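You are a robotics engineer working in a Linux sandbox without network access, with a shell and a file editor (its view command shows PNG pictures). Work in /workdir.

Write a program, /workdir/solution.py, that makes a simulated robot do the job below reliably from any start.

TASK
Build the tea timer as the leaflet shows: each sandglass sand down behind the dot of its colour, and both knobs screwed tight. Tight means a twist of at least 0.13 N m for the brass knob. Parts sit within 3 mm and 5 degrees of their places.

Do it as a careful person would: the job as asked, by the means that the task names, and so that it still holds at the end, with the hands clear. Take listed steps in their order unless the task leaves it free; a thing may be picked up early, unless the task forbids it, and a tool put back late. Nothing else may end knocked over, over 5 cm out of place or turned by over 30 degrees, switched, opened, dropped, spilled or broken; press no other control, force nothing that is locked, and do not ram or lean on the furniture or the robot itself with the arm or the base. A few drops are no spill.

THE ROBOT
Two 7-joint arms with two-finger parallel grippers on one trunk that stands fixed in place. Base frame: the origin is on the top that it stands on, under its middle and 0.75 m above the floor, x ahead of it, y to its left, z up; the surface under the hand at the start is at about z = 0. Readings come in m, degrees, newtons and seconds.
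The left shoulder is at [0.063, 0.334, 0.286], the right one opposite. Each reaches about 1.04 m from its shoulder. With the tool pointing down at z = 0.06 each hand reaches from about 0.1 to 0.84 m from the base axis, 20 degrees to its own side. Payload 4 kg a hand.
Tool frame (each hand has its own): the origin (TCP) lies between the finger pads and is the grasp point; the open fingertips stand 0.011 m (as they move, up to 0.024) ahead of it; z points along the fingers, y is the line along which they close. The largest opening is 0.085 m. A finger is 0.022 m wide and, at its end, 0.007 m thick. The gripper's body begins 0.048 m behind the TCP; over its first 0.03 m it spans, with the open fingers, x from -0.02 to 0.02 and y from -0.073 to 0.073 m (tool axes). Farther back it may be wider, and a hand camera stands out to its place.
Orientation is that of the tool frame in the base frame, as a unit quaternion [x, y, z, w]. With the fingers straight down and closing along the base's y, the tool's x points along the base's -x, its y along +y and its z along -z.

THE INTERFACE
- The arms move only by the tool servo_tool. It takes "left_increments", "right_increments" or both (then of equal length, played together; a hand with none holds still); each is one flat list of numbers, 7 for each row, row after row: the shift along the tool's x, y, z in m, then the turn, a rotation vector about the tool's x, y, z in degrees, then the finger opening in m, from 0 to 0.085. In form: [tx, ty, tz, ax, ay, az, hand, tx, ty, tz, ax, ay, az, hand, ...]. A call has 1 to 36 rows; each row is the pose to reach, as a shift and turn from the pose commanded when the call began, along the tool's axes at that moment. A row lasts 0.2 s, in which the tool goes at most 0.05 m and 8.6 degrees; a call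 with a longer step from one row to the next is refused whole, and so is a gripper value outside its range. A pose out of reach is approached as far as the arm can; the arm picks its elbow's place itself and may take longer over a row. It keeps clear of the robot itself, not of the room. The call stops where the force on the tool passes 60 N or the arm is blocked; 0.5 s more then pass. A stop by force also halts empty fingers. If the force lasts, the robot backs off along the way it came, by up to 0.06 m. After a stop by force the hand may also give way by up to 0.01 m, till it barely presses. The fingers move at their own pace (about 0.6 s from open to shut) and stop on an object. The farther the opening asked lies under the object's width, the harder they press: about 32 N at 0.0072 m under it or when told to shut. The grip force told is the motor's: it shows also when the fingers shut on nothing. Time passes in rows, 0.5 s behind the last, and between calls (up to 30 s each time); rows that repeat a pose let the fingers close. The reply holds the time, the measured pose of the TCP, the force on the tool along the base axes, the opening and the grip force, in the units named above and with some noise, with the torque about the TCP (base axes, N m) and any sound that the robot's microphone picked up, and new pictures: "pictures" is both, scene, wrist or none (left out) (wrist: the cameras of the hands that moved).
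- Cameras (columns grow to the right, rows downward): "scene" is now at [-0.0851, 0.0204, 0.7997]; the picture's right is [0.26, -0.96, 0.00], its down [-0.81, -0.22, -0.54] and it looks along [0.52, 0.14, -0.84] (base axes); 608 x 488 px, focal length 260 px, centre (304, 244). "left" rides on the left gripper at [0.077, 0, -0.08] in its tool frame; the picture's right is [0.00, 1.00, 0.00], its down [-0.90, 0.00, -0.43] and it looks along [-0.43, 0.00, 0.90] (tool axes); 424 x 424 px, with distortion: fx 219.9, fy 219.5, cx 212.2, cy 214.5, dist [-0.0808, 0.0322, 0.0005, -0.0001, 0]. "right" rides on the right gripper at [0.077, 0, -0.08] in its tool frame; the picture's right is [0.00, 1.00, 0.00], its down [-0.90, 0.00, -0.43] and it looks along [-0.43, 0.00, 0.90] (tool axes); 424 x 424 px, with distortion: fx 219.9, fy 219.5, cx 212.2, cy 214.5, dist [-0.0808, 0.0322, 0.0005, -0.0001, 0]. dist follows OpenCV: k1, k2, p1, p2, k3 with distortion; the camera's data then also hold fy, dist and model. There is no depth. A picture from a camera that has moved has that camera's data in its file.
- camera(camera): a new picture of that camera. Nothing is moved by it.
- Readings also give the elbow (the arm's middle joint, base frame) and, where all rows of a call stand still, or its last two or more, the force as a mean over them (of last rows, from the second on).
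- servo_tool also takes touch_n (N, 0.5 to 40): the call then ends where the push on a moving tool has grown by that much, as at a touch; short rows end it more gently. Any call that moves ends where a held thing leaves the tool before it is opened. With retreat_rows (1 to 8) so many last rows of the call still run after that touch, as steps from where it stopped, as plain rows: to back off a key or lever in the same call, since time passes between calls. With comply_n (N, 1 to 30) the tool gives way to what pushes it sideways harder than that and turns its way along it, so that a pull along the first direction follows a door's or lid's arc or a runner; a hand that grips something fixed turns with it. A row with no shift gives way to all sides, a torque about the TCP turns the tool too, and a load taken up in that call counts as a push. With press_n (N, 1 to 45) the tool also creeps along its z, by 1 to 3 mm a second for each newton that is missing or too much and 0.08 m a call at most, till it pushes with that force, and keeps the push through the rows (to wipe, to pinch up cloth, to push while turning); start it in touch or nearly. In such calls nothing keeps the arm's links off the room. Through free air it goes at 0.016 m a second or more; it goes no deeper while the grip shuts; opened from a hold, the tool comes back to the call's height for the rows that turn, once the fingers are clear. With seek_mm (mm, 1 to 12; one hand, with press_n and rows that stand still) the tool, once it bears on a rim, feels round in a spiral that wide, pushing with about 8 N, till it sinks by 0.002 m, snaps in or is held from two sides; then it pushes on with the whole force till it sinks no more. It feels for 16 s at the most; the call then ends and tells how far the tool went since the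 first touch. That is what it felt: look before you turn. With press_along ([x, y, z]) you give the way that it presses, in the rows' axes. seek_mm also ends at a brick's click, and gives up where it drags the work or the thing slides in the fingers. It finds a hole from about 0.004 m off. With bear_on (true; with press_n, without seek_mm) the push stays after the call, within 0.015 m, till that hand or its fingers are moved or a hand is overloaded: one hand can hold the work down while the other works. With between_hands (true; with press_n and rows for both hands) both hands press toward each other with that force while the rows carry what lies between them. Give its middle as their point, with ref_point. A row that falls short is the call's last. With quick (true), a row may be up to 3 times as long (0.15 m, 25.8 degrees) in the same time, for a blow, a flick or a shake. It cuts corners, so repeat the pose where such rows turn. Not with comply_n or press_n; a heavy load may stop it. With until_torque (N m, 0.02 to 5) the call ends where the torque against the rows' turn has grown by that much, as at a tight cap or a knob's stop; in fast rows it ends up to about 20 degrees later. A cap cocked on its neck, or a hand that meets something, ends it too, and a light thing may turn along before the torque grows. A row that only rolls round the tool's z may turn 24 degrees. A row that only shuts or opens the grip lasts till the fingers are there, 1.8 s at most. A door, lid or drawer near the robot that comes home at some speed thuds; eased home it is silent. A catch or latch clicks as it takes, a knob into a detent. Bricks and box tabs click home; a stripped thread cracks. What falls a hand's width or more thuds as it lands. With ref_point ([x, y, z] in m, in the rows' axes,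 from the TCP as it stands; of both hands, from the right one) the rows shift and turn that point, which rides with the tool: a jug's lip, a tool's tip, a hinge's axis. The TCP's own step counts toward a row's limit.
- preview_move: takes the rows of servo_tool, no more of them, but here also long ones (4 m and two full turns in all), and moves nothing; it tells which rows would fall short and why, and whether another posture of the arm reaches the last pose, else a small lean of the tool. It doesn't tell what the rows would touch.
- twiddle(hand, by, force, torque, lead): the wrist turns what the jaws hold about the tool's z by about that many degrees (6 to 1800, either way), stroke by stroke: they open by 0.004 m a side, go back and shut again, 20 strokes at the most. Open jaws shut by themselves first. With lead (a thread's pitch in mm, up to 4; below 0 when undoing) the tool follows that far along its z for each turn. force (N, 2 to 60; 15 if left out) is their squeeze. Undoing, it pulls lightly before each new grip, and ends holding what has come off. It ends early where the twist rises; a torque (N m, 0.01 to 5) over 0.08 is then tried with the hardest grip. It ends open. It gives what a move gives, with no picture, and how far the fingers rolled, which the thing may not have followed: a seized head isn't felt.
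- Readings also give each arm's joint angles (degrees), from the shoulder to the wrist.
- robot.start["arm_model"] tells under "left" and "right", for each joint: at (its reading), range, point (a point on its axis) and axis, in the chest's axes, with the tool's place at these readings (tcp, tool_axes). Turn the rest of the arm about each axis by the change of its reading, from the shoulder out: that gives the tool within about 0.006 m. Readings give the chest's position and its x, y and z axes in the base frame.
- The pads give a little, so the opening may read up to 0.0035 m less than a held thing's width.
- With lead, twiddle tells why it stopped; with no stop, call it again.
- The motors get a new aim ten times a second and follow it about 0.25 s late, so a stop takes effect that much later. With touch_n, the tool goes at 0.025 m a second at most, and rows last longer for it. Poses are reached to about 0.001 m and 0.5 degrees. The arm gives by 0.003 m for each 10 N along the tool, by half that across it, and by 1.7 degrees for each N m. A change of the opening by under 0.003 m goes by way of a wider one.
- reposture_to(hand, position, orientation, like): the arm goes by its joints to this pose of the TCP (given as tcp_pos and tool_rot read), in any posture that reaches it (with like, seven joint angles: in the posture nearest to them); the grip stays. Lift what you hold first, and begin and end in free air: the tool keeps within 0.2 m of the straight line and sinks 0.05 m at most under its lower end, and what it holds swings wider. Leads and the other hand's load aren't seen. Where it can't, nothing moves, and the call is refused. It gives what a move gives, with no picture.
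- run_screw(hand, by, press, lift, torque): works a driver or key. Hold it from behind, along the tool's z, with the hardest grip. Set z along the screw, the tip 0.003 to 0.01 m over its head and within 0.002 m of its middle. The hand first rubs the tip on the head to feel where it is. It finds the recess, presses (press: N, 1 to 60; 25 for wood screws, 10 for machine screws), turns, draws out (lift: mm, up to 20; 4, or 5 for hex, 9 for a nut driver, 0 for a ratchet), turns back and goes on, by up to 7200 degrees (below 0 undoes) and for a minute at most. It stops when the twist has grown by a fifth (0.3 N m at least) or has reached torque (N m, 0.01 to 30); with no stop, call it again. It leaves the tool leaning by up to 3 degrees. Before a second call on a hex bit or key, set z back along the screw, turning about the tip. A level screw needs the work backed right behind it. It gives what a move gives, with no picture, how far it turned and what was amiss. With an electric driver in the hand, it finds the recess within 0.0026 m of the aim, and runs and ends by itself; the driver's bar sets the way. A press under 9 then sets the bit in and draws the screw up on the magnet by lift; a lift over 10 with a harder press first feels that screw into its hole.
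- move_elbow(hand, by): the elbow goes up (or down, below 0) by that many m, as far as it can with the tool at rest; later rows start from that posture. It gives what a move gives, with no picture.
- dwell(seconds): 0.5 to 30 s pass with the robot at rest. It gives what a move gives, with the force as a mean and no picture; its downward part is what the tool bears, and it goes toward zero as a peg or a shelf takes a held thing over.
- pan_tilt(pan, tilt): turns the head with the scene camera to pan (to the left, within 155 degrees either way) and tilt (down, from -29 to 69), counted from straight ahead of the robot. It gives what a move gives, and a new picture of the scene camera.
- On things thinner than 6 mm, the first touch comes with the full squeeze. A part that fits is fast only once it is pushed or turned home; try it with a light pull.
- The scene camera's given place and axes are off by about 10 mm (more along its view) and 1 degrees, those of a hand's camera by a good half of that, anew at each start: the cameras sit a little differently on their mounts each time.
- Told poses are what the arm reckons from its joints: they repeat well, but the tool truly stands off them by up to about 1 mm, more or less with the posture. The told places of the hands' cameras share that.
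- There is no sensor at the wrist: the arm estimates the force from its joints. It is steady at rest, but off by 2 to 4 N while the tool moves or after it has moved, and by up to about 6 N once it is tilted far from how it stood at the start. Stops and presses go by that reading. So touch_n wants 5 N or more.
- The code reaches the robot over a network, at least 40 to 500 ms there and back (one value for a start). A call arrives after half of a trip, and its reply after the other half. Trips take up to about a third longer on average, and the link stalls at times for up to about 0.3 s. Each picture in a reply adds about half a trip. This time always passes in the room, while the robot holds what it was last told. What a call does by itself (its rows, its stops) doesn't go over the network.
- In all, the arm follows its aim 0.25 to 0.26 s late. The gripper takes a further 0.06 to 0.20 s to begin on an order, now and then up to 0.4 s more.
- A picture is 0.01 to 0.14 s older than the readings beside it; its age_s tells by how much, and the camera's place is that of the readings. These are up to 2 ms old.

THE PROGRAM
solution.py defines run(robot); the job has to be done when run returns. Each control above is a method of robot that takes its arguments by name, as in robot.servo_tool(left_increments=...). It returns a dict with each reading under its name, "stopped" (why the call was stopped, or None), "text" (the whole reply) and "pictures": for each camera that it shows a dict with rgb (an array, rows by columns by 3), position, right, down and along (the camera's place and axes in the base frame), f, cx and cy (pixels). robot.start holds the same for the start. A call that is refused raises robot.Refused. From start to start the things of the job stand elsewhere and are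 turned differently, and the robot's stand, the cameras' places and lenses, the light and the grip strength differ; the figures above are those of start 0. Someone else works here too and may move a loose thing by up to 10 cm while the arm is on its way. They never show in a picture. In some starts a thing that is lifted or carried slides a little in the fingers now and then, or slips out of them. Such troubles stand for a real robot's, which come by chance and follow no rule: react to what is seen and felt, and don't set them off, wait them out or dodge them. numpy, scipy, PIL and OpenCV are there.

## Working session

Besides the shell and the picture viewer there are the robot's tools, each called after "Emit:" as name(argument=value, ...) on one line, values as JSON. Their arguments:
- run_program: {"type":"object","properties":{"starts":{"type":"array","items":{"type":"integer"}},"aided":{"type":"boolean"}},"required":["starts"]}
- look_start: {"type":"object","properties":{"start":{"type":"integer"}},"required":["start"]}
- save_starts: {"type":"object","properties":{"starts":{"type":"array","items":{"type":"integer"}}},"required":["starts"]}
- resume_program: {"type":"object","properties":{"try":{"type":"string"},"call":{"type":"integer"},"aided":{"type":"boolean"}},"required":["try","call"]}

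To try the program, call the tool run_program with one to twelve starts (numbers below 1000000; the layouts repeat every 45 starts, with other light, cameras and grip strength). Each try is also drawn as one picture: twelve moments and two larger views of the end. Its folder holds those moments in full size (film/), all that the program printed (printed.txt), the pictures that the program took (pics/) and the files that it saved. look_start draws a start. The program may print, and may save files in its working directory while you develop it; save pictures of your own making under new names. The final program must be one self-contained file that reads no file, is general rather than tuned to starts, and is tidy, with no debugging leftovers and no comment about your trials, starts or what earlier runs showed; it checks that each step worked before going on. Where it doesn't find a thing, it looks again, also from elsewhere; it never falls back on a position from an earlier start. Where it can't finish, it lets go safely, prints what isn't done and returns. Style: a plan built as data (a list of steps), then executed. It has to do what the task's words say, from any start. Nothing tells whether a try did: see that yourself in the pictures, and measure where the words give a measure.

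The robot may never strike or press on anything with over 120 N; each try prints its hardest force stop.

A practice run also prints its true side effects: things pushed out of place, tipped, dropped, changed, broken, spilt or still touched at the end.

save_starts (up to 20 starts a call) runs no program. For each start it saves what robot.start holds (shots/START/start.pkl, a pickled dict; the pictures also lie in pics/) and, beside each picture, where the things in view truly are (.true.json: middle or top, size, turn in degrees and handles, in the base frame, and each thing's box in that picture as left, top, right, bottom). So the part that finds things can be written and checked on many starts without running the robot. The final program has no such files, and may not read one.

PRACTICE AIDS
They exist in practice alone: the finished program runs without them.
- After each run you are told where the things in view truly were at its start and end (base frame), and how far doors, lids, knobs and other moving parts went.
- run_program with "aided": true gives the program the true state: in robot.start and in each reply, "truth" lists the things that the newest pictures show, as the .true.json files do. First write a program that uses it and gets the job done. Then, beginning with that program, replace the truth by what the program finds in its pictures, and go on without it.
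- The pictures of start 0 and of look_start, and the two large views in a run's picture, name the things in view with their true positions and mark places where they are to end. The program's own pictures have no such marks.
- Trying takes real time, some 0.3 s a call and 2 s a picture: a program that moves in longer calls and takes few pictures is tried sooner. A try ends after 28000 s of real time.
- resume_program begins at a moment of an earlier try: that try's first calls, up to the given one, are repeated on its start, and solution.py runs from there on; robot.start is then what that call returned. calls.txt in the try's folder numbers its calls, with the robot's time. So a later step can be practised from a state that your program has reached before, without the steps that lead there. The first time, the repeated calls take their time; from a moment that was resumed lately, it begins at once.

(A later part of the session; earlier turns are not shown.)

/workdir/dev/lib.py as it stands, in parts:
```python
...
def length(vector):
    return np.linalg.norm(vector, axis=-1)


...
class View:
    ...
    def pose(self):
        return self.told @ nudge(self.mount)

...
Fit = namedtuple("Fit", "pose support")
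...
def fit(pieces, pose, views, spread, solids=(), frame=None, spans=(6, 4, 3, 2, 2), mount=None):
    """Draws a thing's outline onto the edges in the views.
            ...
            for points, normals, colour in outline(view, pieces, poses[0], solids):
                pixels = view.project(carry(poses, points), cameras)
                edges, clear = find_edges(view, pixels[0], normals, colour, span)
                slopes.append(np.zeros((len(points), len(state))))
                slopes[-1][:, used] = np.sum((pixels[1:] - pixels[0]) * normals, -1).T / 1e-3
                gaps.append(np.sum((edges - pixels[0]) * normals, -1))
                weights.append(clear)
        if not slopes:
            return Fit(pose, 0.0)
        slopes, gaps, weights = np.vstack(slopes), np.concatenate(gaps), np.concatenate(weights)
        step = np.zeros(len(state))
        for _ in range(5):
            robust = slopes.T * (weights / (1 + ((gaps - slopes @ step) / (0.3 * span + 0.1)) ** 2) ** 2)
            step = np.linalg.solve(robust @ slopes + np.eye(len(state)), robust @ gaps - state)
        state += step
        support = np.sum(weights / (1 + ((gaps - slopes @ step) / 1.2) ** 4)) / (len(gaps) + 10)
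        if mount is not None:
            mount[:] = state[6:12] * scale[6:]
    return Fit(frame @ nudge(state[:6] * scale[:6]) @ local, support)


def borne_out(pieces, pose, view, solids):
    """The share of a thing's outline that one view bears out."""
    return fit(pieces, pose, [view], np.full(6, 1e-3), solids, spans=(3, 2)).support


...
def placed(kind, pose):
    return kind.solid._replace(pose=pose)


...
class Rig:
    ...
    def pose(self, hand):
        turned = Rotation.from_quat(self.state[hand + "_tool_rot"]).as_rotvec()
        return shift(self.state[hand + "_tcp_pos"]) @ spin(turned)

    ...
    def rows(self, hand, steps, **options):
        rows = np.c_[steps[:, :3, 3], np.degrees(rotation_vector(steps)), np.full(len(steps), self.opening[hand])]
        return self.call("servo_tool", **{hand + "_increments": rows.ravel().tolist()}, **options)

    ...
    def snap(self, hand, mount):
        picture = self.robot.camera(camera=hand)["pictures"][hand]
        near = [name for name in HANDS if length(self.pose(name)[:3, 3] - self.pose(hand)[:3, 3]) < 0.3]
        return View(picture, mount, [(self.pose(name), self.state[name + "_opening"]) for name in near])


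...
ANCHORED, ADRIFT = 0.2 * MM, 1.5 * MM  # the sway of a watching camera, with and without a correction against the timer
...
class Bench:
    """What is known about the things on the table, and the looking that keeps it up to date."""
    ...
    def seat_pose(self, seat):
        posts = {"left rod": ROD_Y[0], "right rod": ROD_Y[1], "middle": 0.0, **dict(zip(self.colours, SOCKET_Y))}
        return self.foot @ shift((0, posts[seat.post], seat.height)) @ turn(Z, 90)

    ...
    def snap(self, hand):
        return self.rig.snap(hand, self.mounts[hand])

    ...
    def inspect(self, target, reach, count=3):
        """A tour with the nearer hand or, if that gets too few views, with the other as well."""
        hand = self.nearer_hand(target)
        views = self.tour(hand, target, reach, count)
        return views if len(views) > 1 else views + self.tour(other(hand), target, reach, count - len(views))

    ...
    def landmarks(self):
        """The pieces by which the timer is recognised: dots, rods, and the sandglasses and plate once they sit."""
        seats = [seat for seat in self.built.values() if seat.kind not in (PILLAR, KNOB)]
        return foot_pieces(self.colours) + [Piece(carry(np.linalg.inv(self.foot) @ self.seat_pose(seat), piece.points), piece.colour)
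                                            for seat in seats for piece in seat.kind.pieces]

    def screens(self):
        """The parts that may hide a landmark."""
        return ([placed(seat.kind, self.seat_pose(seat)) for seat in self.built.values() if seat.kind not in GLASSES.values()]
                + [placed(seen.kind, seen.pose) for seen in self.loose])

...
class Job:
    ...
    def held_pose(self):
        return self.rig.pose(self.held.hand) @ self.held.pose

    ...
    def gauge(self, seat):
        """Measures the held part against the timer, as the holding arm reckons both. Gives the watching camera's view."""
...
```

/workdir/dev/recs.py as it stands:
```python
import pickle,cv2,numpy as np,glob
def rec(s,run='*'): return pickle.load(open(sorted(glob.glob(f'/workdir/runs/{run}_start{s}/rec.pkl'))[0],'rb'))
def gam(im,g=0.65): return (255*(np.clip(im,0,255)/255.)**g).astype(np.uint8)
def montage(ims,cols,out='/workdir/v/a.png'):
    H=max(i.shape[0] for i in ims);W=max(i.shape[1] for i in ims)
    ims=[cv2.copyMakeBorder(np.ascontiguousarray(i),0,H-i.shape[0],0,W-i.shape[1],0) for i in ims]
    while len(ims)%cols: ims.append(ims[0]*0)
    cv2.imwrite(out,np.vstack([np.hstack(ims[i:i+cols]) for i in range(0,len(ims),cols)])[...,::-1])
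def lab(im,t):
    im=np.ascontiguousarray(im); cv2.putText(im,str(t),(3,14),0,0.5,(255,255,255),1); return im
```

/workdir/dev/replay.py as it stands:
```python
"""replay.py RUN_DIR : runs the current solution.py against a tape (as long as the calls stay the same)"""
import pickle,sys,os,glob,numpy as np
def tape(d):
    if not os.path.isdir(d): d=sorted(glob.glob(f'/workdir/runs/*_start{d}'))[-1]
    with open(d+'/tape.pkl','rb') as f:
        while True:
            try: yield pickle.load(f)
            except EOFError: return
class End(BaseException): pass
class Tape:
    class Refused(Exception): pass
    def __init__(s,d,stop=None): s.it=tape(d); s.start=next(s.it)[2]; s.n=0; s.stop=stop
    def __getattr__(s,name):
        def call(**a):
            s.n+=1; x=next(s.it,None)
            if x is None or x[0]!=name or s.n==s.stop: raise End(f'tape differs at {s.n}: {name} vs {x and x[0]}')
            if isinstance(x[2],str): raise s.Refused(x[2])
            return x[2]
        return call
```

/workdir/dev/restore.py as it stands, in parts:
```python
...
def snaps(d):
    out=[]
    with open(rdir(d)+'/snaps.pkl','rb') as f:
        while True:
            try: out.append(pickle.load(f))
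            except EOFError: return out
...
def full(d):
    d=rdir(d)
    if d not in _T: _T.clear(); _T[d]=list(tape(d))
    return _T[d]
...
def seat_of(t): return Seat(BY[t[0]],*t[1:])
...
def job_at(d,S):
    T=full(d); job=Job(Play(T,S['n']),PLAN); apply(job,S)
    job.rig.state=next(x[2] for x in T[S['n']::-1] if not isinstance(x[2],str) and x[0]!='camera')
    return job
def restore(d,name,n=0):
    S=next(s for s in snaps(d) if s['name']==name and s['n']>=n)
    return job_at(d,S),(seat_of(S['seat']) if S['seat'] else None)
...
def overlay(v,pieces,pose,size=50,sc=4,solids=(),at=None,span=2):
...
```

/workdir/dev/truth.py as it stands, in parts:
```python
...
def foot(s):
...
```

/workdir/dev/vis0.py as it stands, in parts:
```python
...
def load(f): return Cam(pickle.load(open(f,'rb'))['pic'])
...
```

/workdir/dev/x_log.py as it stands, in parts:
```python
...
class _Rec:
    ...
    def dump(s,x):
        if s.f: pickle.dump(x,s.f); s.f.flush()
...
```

View /workdir/v/a.png

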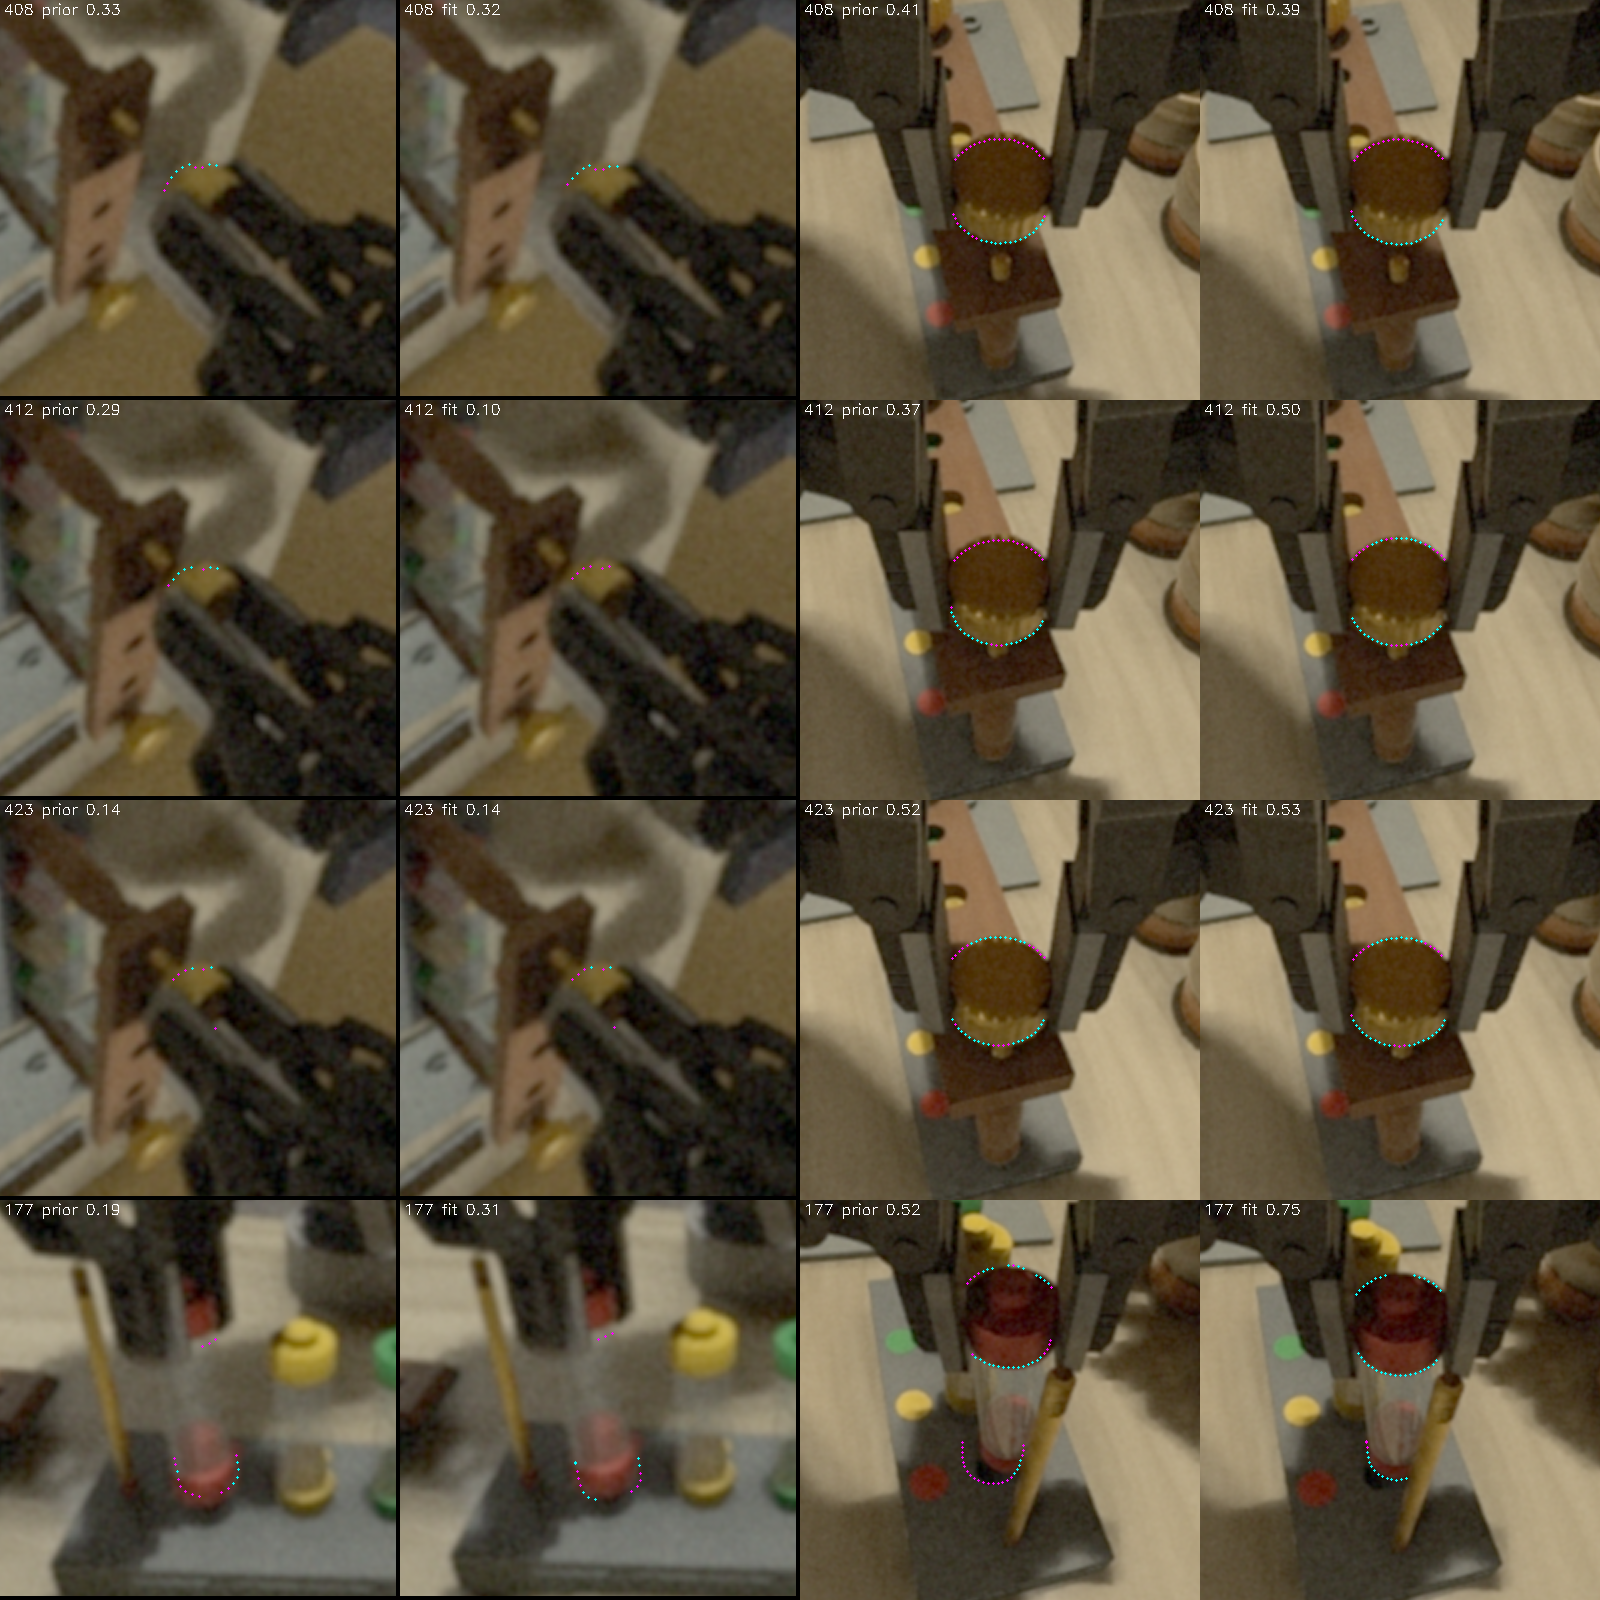

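```bash
cd /workdir/dev && cat > t37.py <<'E'
"""t37.py START n... : overlays of the landmarks in gauges (true foot / fit; watcher / own)"""
from restore import *
d=sys.argv[1]; ims=[]
for n in map(int,sys.argv[2:]):
    job,seat=restore(d,'gauge',n); b=job.bench; n0=job.rig.robot.n; F0=b.foot
    got=[]; raw=Bench.track_foot
    def tf(s,v,sc=()):
        r=raw(s,v,sc)
        for nm,p in(('prior',F0),('fit',s.foot)):
            for w in v: ims.append(lab(overlay(w,s.landmarks(),p,100,2,s.screens()+list(sc),at=p[:3,3]+0.07*Z),f'{n0} {nm} {borne_out(s.landmarks(),p,w,s.screens()+list(sc)):.2f}'))
        print(n0,r,F0[:2,3]*1000,s.foot[:2,3]*1000,[t['centre'] for t in full(d)[n0+1][2]['truth'] if 'foot' in t['name']],w.sway)
        return r
    Bench.track_foot=tf
    try: job.gauge(seat)
    except Trouble as e: print(e)
    Bench.track_foot=raw
montage(ims,4)
E
python t37.py 331 311 315 326; cat /tmp/ks1.txt
```

```text
311 True [296.7   0.5] [295.7   0.4] [[0.295, 0.0, 0.065]] 0.0005
315 True [295.7   0.4] [295.5  -3.2] [[0.295, 0.0, 0.065]] 0.0005
326 True [295.5  -2.8] [295.6  -3. ] [[0.295, 0.0, 0.065]] 0.0005
```

View /workdir/v/a.png

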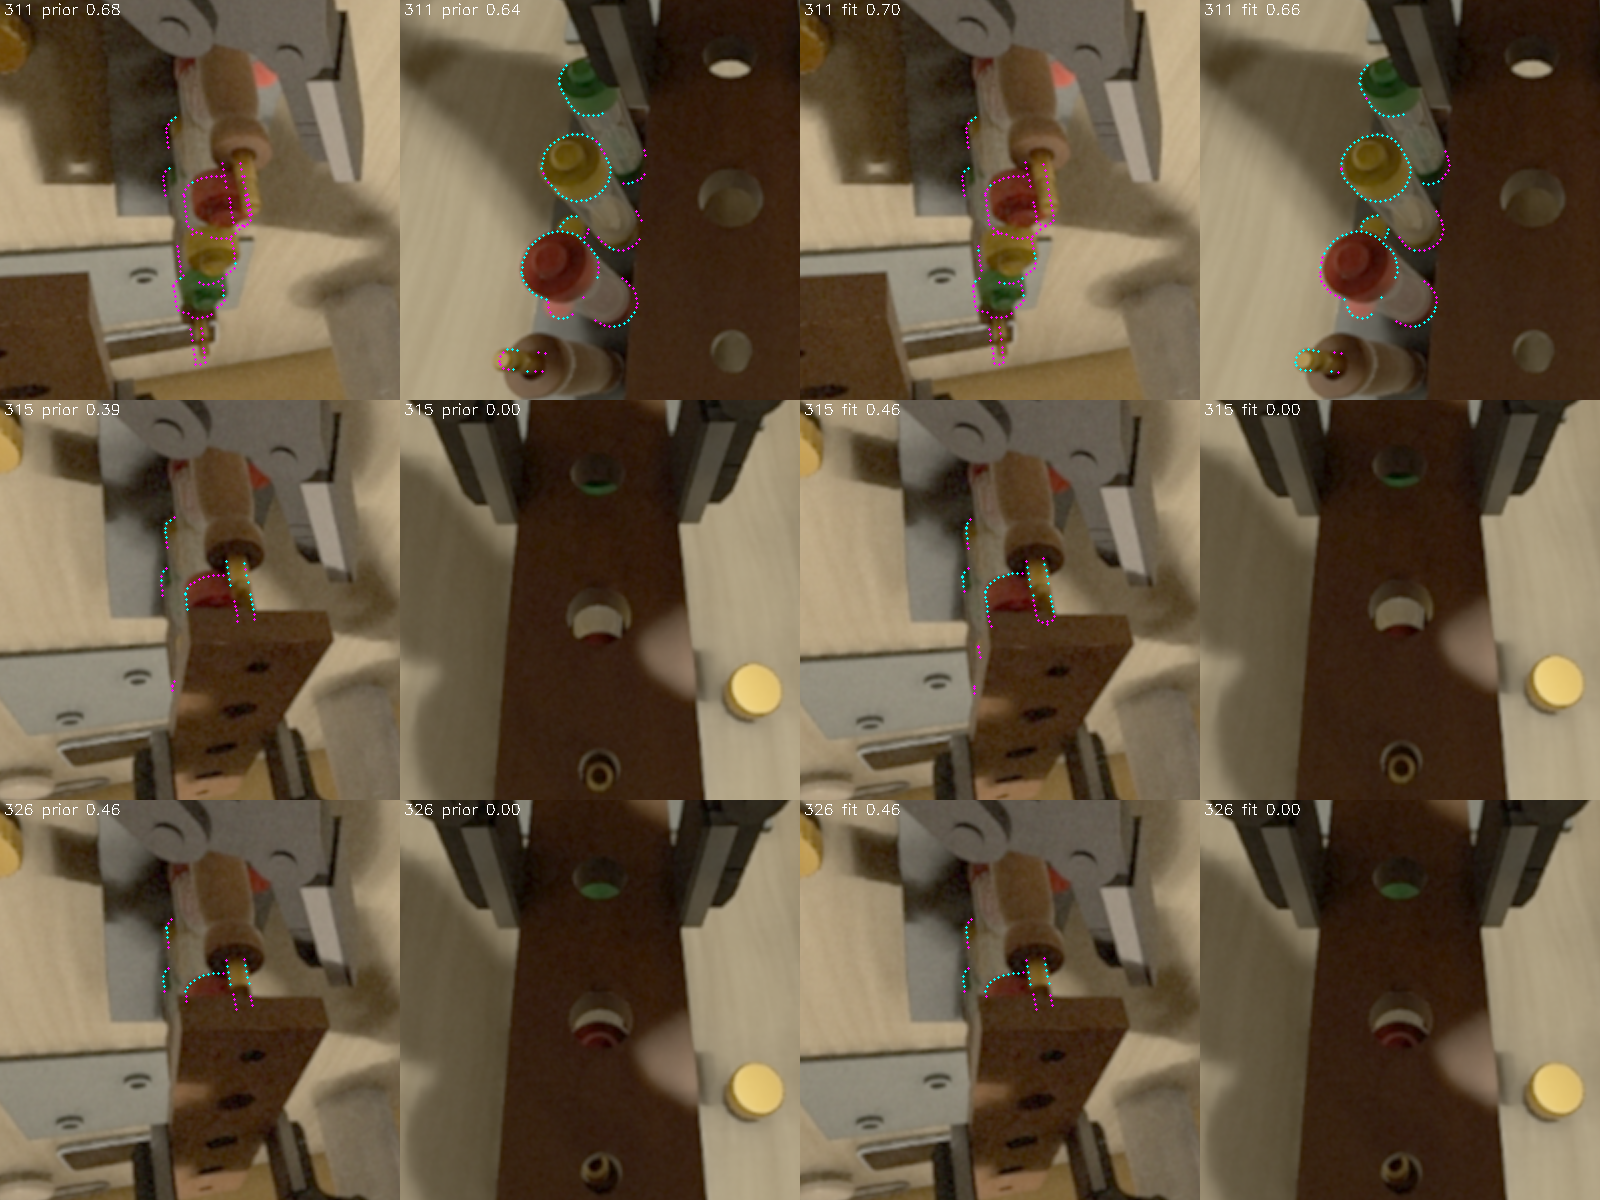

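```bash
cd /workdir/dev && cat /tmp/ks1.txt; cat > t38.py <<'E'
"""every track_foot of the tapes: evidence against error"""
from restore import *
import inspect
src=inspect.getsource(lib.fit).replace("return Fit(frame @","N.append(len(gaps))\n    return Fit(frame @").replace("return Fit(pose, 0.0)","N.append(0); return Fit(pose, 0.0)")
lib.N=[]; exec(src,lib.__dict__)
rows=[]
class Done(BaseException): pass
for d in sys.argv[1:]:
    SS=snaps(d); T=full(d)
    for S in SS:
        if S['name']!='track_foot': continue
        n=S['n']; job=job_at(d,S); b=job.bench
        prev=[s for s in SS[:SS.index(S)] if s['n']<=n][-1]; kind=prev['name']
        if T[n][0]!='camera': continue
        if T[n-1][0]=='camera': ns=[n-1,n]
        elif kind in('tighten',) or T[n+1][0]=='servo_tool' and kind not in('seated',): ns=[n]
        else: ns=[m for m in range(n,n-25,-1) if T[m][0]=='camera'][:3]
        views=[]
        for m in ns:
            job.rig.state=next(x[2] for x in T[m::-1] if not isinstance(x[2],str) and x[0]!='camera'); job.rig.robot.n=m-1; views.append(b.snap(T[m][1]['camera']))
        sc=[]
        if kind=='gauge':
            c,views[0].sway=(np.eye(4),ADRIFT) if job.correction is None else (job.correction,ANCHORED); views[0].told=c@views[0].told; sc=[placed(job.held.kind,job.held_pose())]
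        elif kind=='seated': st=seat_of(prev['seat']); sc=[placed(st.kind,b.seat_pose(st))]
        ft=[t for m in ns for t in T[m][2]['truth'] if 'foot' in t['name']]
        if not ft: continue
        tr=np.array(ft[0]['centre'][:2]); r=[]
        for way in(1,5):
            f=lib.fit(b.landmarks(),b.foot,views,(way,way,0.02,0.01,0.01,way/2),b.screens()+sc); r+=[f.support,lib.N[-1],length(f.pose[:2,3]-tr)*1000]
        rows.append((d,n,kind,(prev['seat'] or [''])[0],len(views),length(b.foot[:2,3]-tr)*1000,*r))
pickle.dump(rows,open(f'/tmp/r38_{sys.argv[1]}.pkl','wb'))
E
export OMP_NUM_THREADS=1; python t38.py 74 109 157 201 256 & python t38.py 307 331 385 406 458; wait; python - <<'E'
import pickle,glob,numpy as np
R=[r for f in glob.glob('/tmp/r38_*') for r in pickle.load(open(f,'rb'))]
print(len(R))
import collections
G=collections.defaultdict(list)
for r in R: G[r[2],r[3].split()[-1] if r[3] else '',r[4]].append(r[5:])
np.set_printoptions(precision=2,suppress=True,linewidth=200)
for k,v in sorted(G.items()):
    A=np.array(v); print(k,len(A),'prior',A[:,0].mean().round(1),'sup',np.percentile(A[:,1],[0,10,50]),'N',np.percentile(A[:,2],[0,10,50]),'err1',np.percentile(A[:,3],[50,90,100]),'err5',np.percentile(A[:,6],[50,90,100]))
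for r in R:
    if r[9]>r[6]+0.04 or r[8]>2: print(r[:5],np.array(r[5:]))
E
```

```text
441
('gauge', 'knob', 2) 60 prior 0.8 sup [0.48 0.61 0.69] N [133.  176.8 371. ] err1 [0.72 1.42 1.81] err5 [0.7  1.64 2.15]
('gauge', 'pillar', 2) 64 prior 0.7 sup [0.46 0.58 0.67] N [ 84.  113.9 270. ] err1 [0.64 1.09 1.53] err5 [0.73 1.27 1.87]
('gauge', 'plate', 2) 49 prior 1.6 sup [0.18 0.31 0.42] N [26. 37. 55.] err1 [0.81 4.06 4.36] err5 [1.35 4.18 6.1 ]
('gauge', 'sandglass', 2) 114 prior 0.7 sup [0.59 0.65 0.73] N [223.  250.6 348. ] err1 [0.66 1.07 1.58] err5 [0.68 1.08 1.69]
('seated', 'knob', 2) 18 prior 0.8 sup [0.6  0.65 0.7 ] N [183.  213.4 370.5] err1 [0.75 1.44 1.88] err5 [0.86 1.47 1.92]
('seated', 'knob', 3) 18 prior 1.4 sup [0.65 0.69 0.73] N [511.  564.1 617.5] err1 [0.91 1.34 1.53] err5 [0.88 1.44 1.58]
('seated', 'pillar', 2) 20 prior 0.8 sup [0.66 0.68 0.75] N [193.  239.7 285.5] err1 [0.7  1.21 1.47] err5 [0.67 1.29 1.47]
('seated', 'plate', 2) 9 prior 1.3 sup [0.26 0.3  0.37] N [53.  53.8 64. ] err1 [0.75 3.4  4.4 ] err5 [0.9  5.38 5.89]
('seated', 'plate', 3) 2 prior 4.8 sup [0.55 0.55 0.56] N [234.  235.6 242. ] err1 [1.15 1.31 1.35] err5 [0.95 1.   1.01]
('seated', 'sandglass', 2) 30 prior 0.7 sup [0.64 0.66 0.75] N [249.  279.  361.5] err1 [0.66 1.09 1.3 ] err5 [0.66 1.14 1.54]
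('tighten', 'knob', 1) 18 prior 0.8 sup [0.58 0.61 0.66] N [123.  144.4 197.5] err1 [1.05 1.38 1.81] err5 [1.1  1.81 2.16]
('track_foot', '', 1) 36 prior 1.2 sup [0.56 0.59 0.66] N [124.  179.5 215. ] err1 [1.16 2.   2.88] err5 [1.09 1.93 2.93]
('track_foot', '', 3) 3 prior 2.8 sup [0.75 0.76 0.79] N [612.  621.2 658. ] err1 [0.78 1.58 1.78] err5 [1.05 1.91 2.13]
('331', 286, 'gauge', 'top plate', 2) [ 0.19  0.33 52.    0.13  0.39 55.    3.33]
('331', 289, 'gauge', 'top plate', 2) [ 3.33  0.43 48.    3.32  0.42 48.    3.36]
('331', 294, 'gauge', 'top plate', 2) [ 3.32  0.3  33.    3.43  0.3  36.    3.39]
('331', 317, 'gauge', 'top plate', 2) [ 0.81  0.36 57.    0.71  0.46 62.    3.24]
('331', 320, 'gauge', 'top plate', 2) [ 3.24  0.49 49.    2.91  0.51 48.    2.64]
('331', 325, 'gauge', 'top plate', 2) [ 2.91  0.37 34.    2.89  0.4  32.    2.84]
('331', 328, 'gauge', 'top plate', 2) [ 2.89  0.46 43.    3.04  0.46 43.    3.13]
('331', 341, 'gauge', 'top plate', 2) [ 3.04  0.39 66.    3.18  0.38 70.    4.94]
('331', 345, 'seated', 'top plate', 2) [ 3.18  0.33 70.    3.15  0.38 62.    0.56]
('331', 440, 'track_foot', '', 1) [  1.81   0.77 237.     2.34   0.77 237.     2.49]
('331', 446, 'track_foot', '', 1) [  2.71   0.74 234.     2.88   0.74 234.     2.93]
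('385', 332, 'gauge', 'top plate', 2) [ 0.09  0.32 51.    0.1   0.42 57.    4.34]
('385', 335, 'gauge', 'top plate', 2) [ 4.34  0.35 57.    4.13  0.35 57.    4.15]
('385', 341, 'gauge', 'top plate', 2) [ 4.13  0.18 37.    4.1   0.18 37.    3.75]
('385', 366, 'gauge', 'top plate', 2) [ 0.33  0.32 49.    0.22  0.38 52.    3.69]
('385', 369, 'gauge', 'top plate', 2) [ 3.69  0.35 60.    3.73  0.37 61.    3.94]
('385', 375, 'gauge', 'top plate', 2) [ 3.73  0.28 34.    3.36  0.24 32.    3.15]
('74', 360, 'seated', 'top plate', 2) [ 0.98  0.32 53.    1.29  0.39 51.    5.25]
('109', 310, 'gauge', 'top plate', 2) [ 0.1   0.39 47.    0.26  0.46 52.    4.27]
('109', 313, 'gauge', 'top plate', 2) [ 4.27  0.42 47.    4.05  0.42 46.    4.  ]
('109', 318, 'gauge', 'top plate', 2) [ 4.05  0.3  26.    4.18  0.31 26.    3.99]
('109', 321, 'gauge', 'top plate', 2) [ 4.18  0.36 42.    4.3   0.35 42.    4.01]
('109', 329, 'gauge', 'top plate', 2) [ 4.3   0.34 71.    4.36  0.38 65.    1.58]
('109', 333, 'seated', 'top plate', 2) [ 4.36  0.26 64.    4.4   0.26 69.    5.89]
('109', 445, 'track_foot', '', 1) [  2.35   0.68 249.     2.14   0.68 250.     1.97]
('157', 304, 'gauge', 'top plate', 2) [ 0.97  0.22 48.    0.71  0.29 63.    6.06]
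('157', 451, 'track_foot', '', 1) [  2.33   0.68 252.     2.45   0.68 252.     2.49]
```

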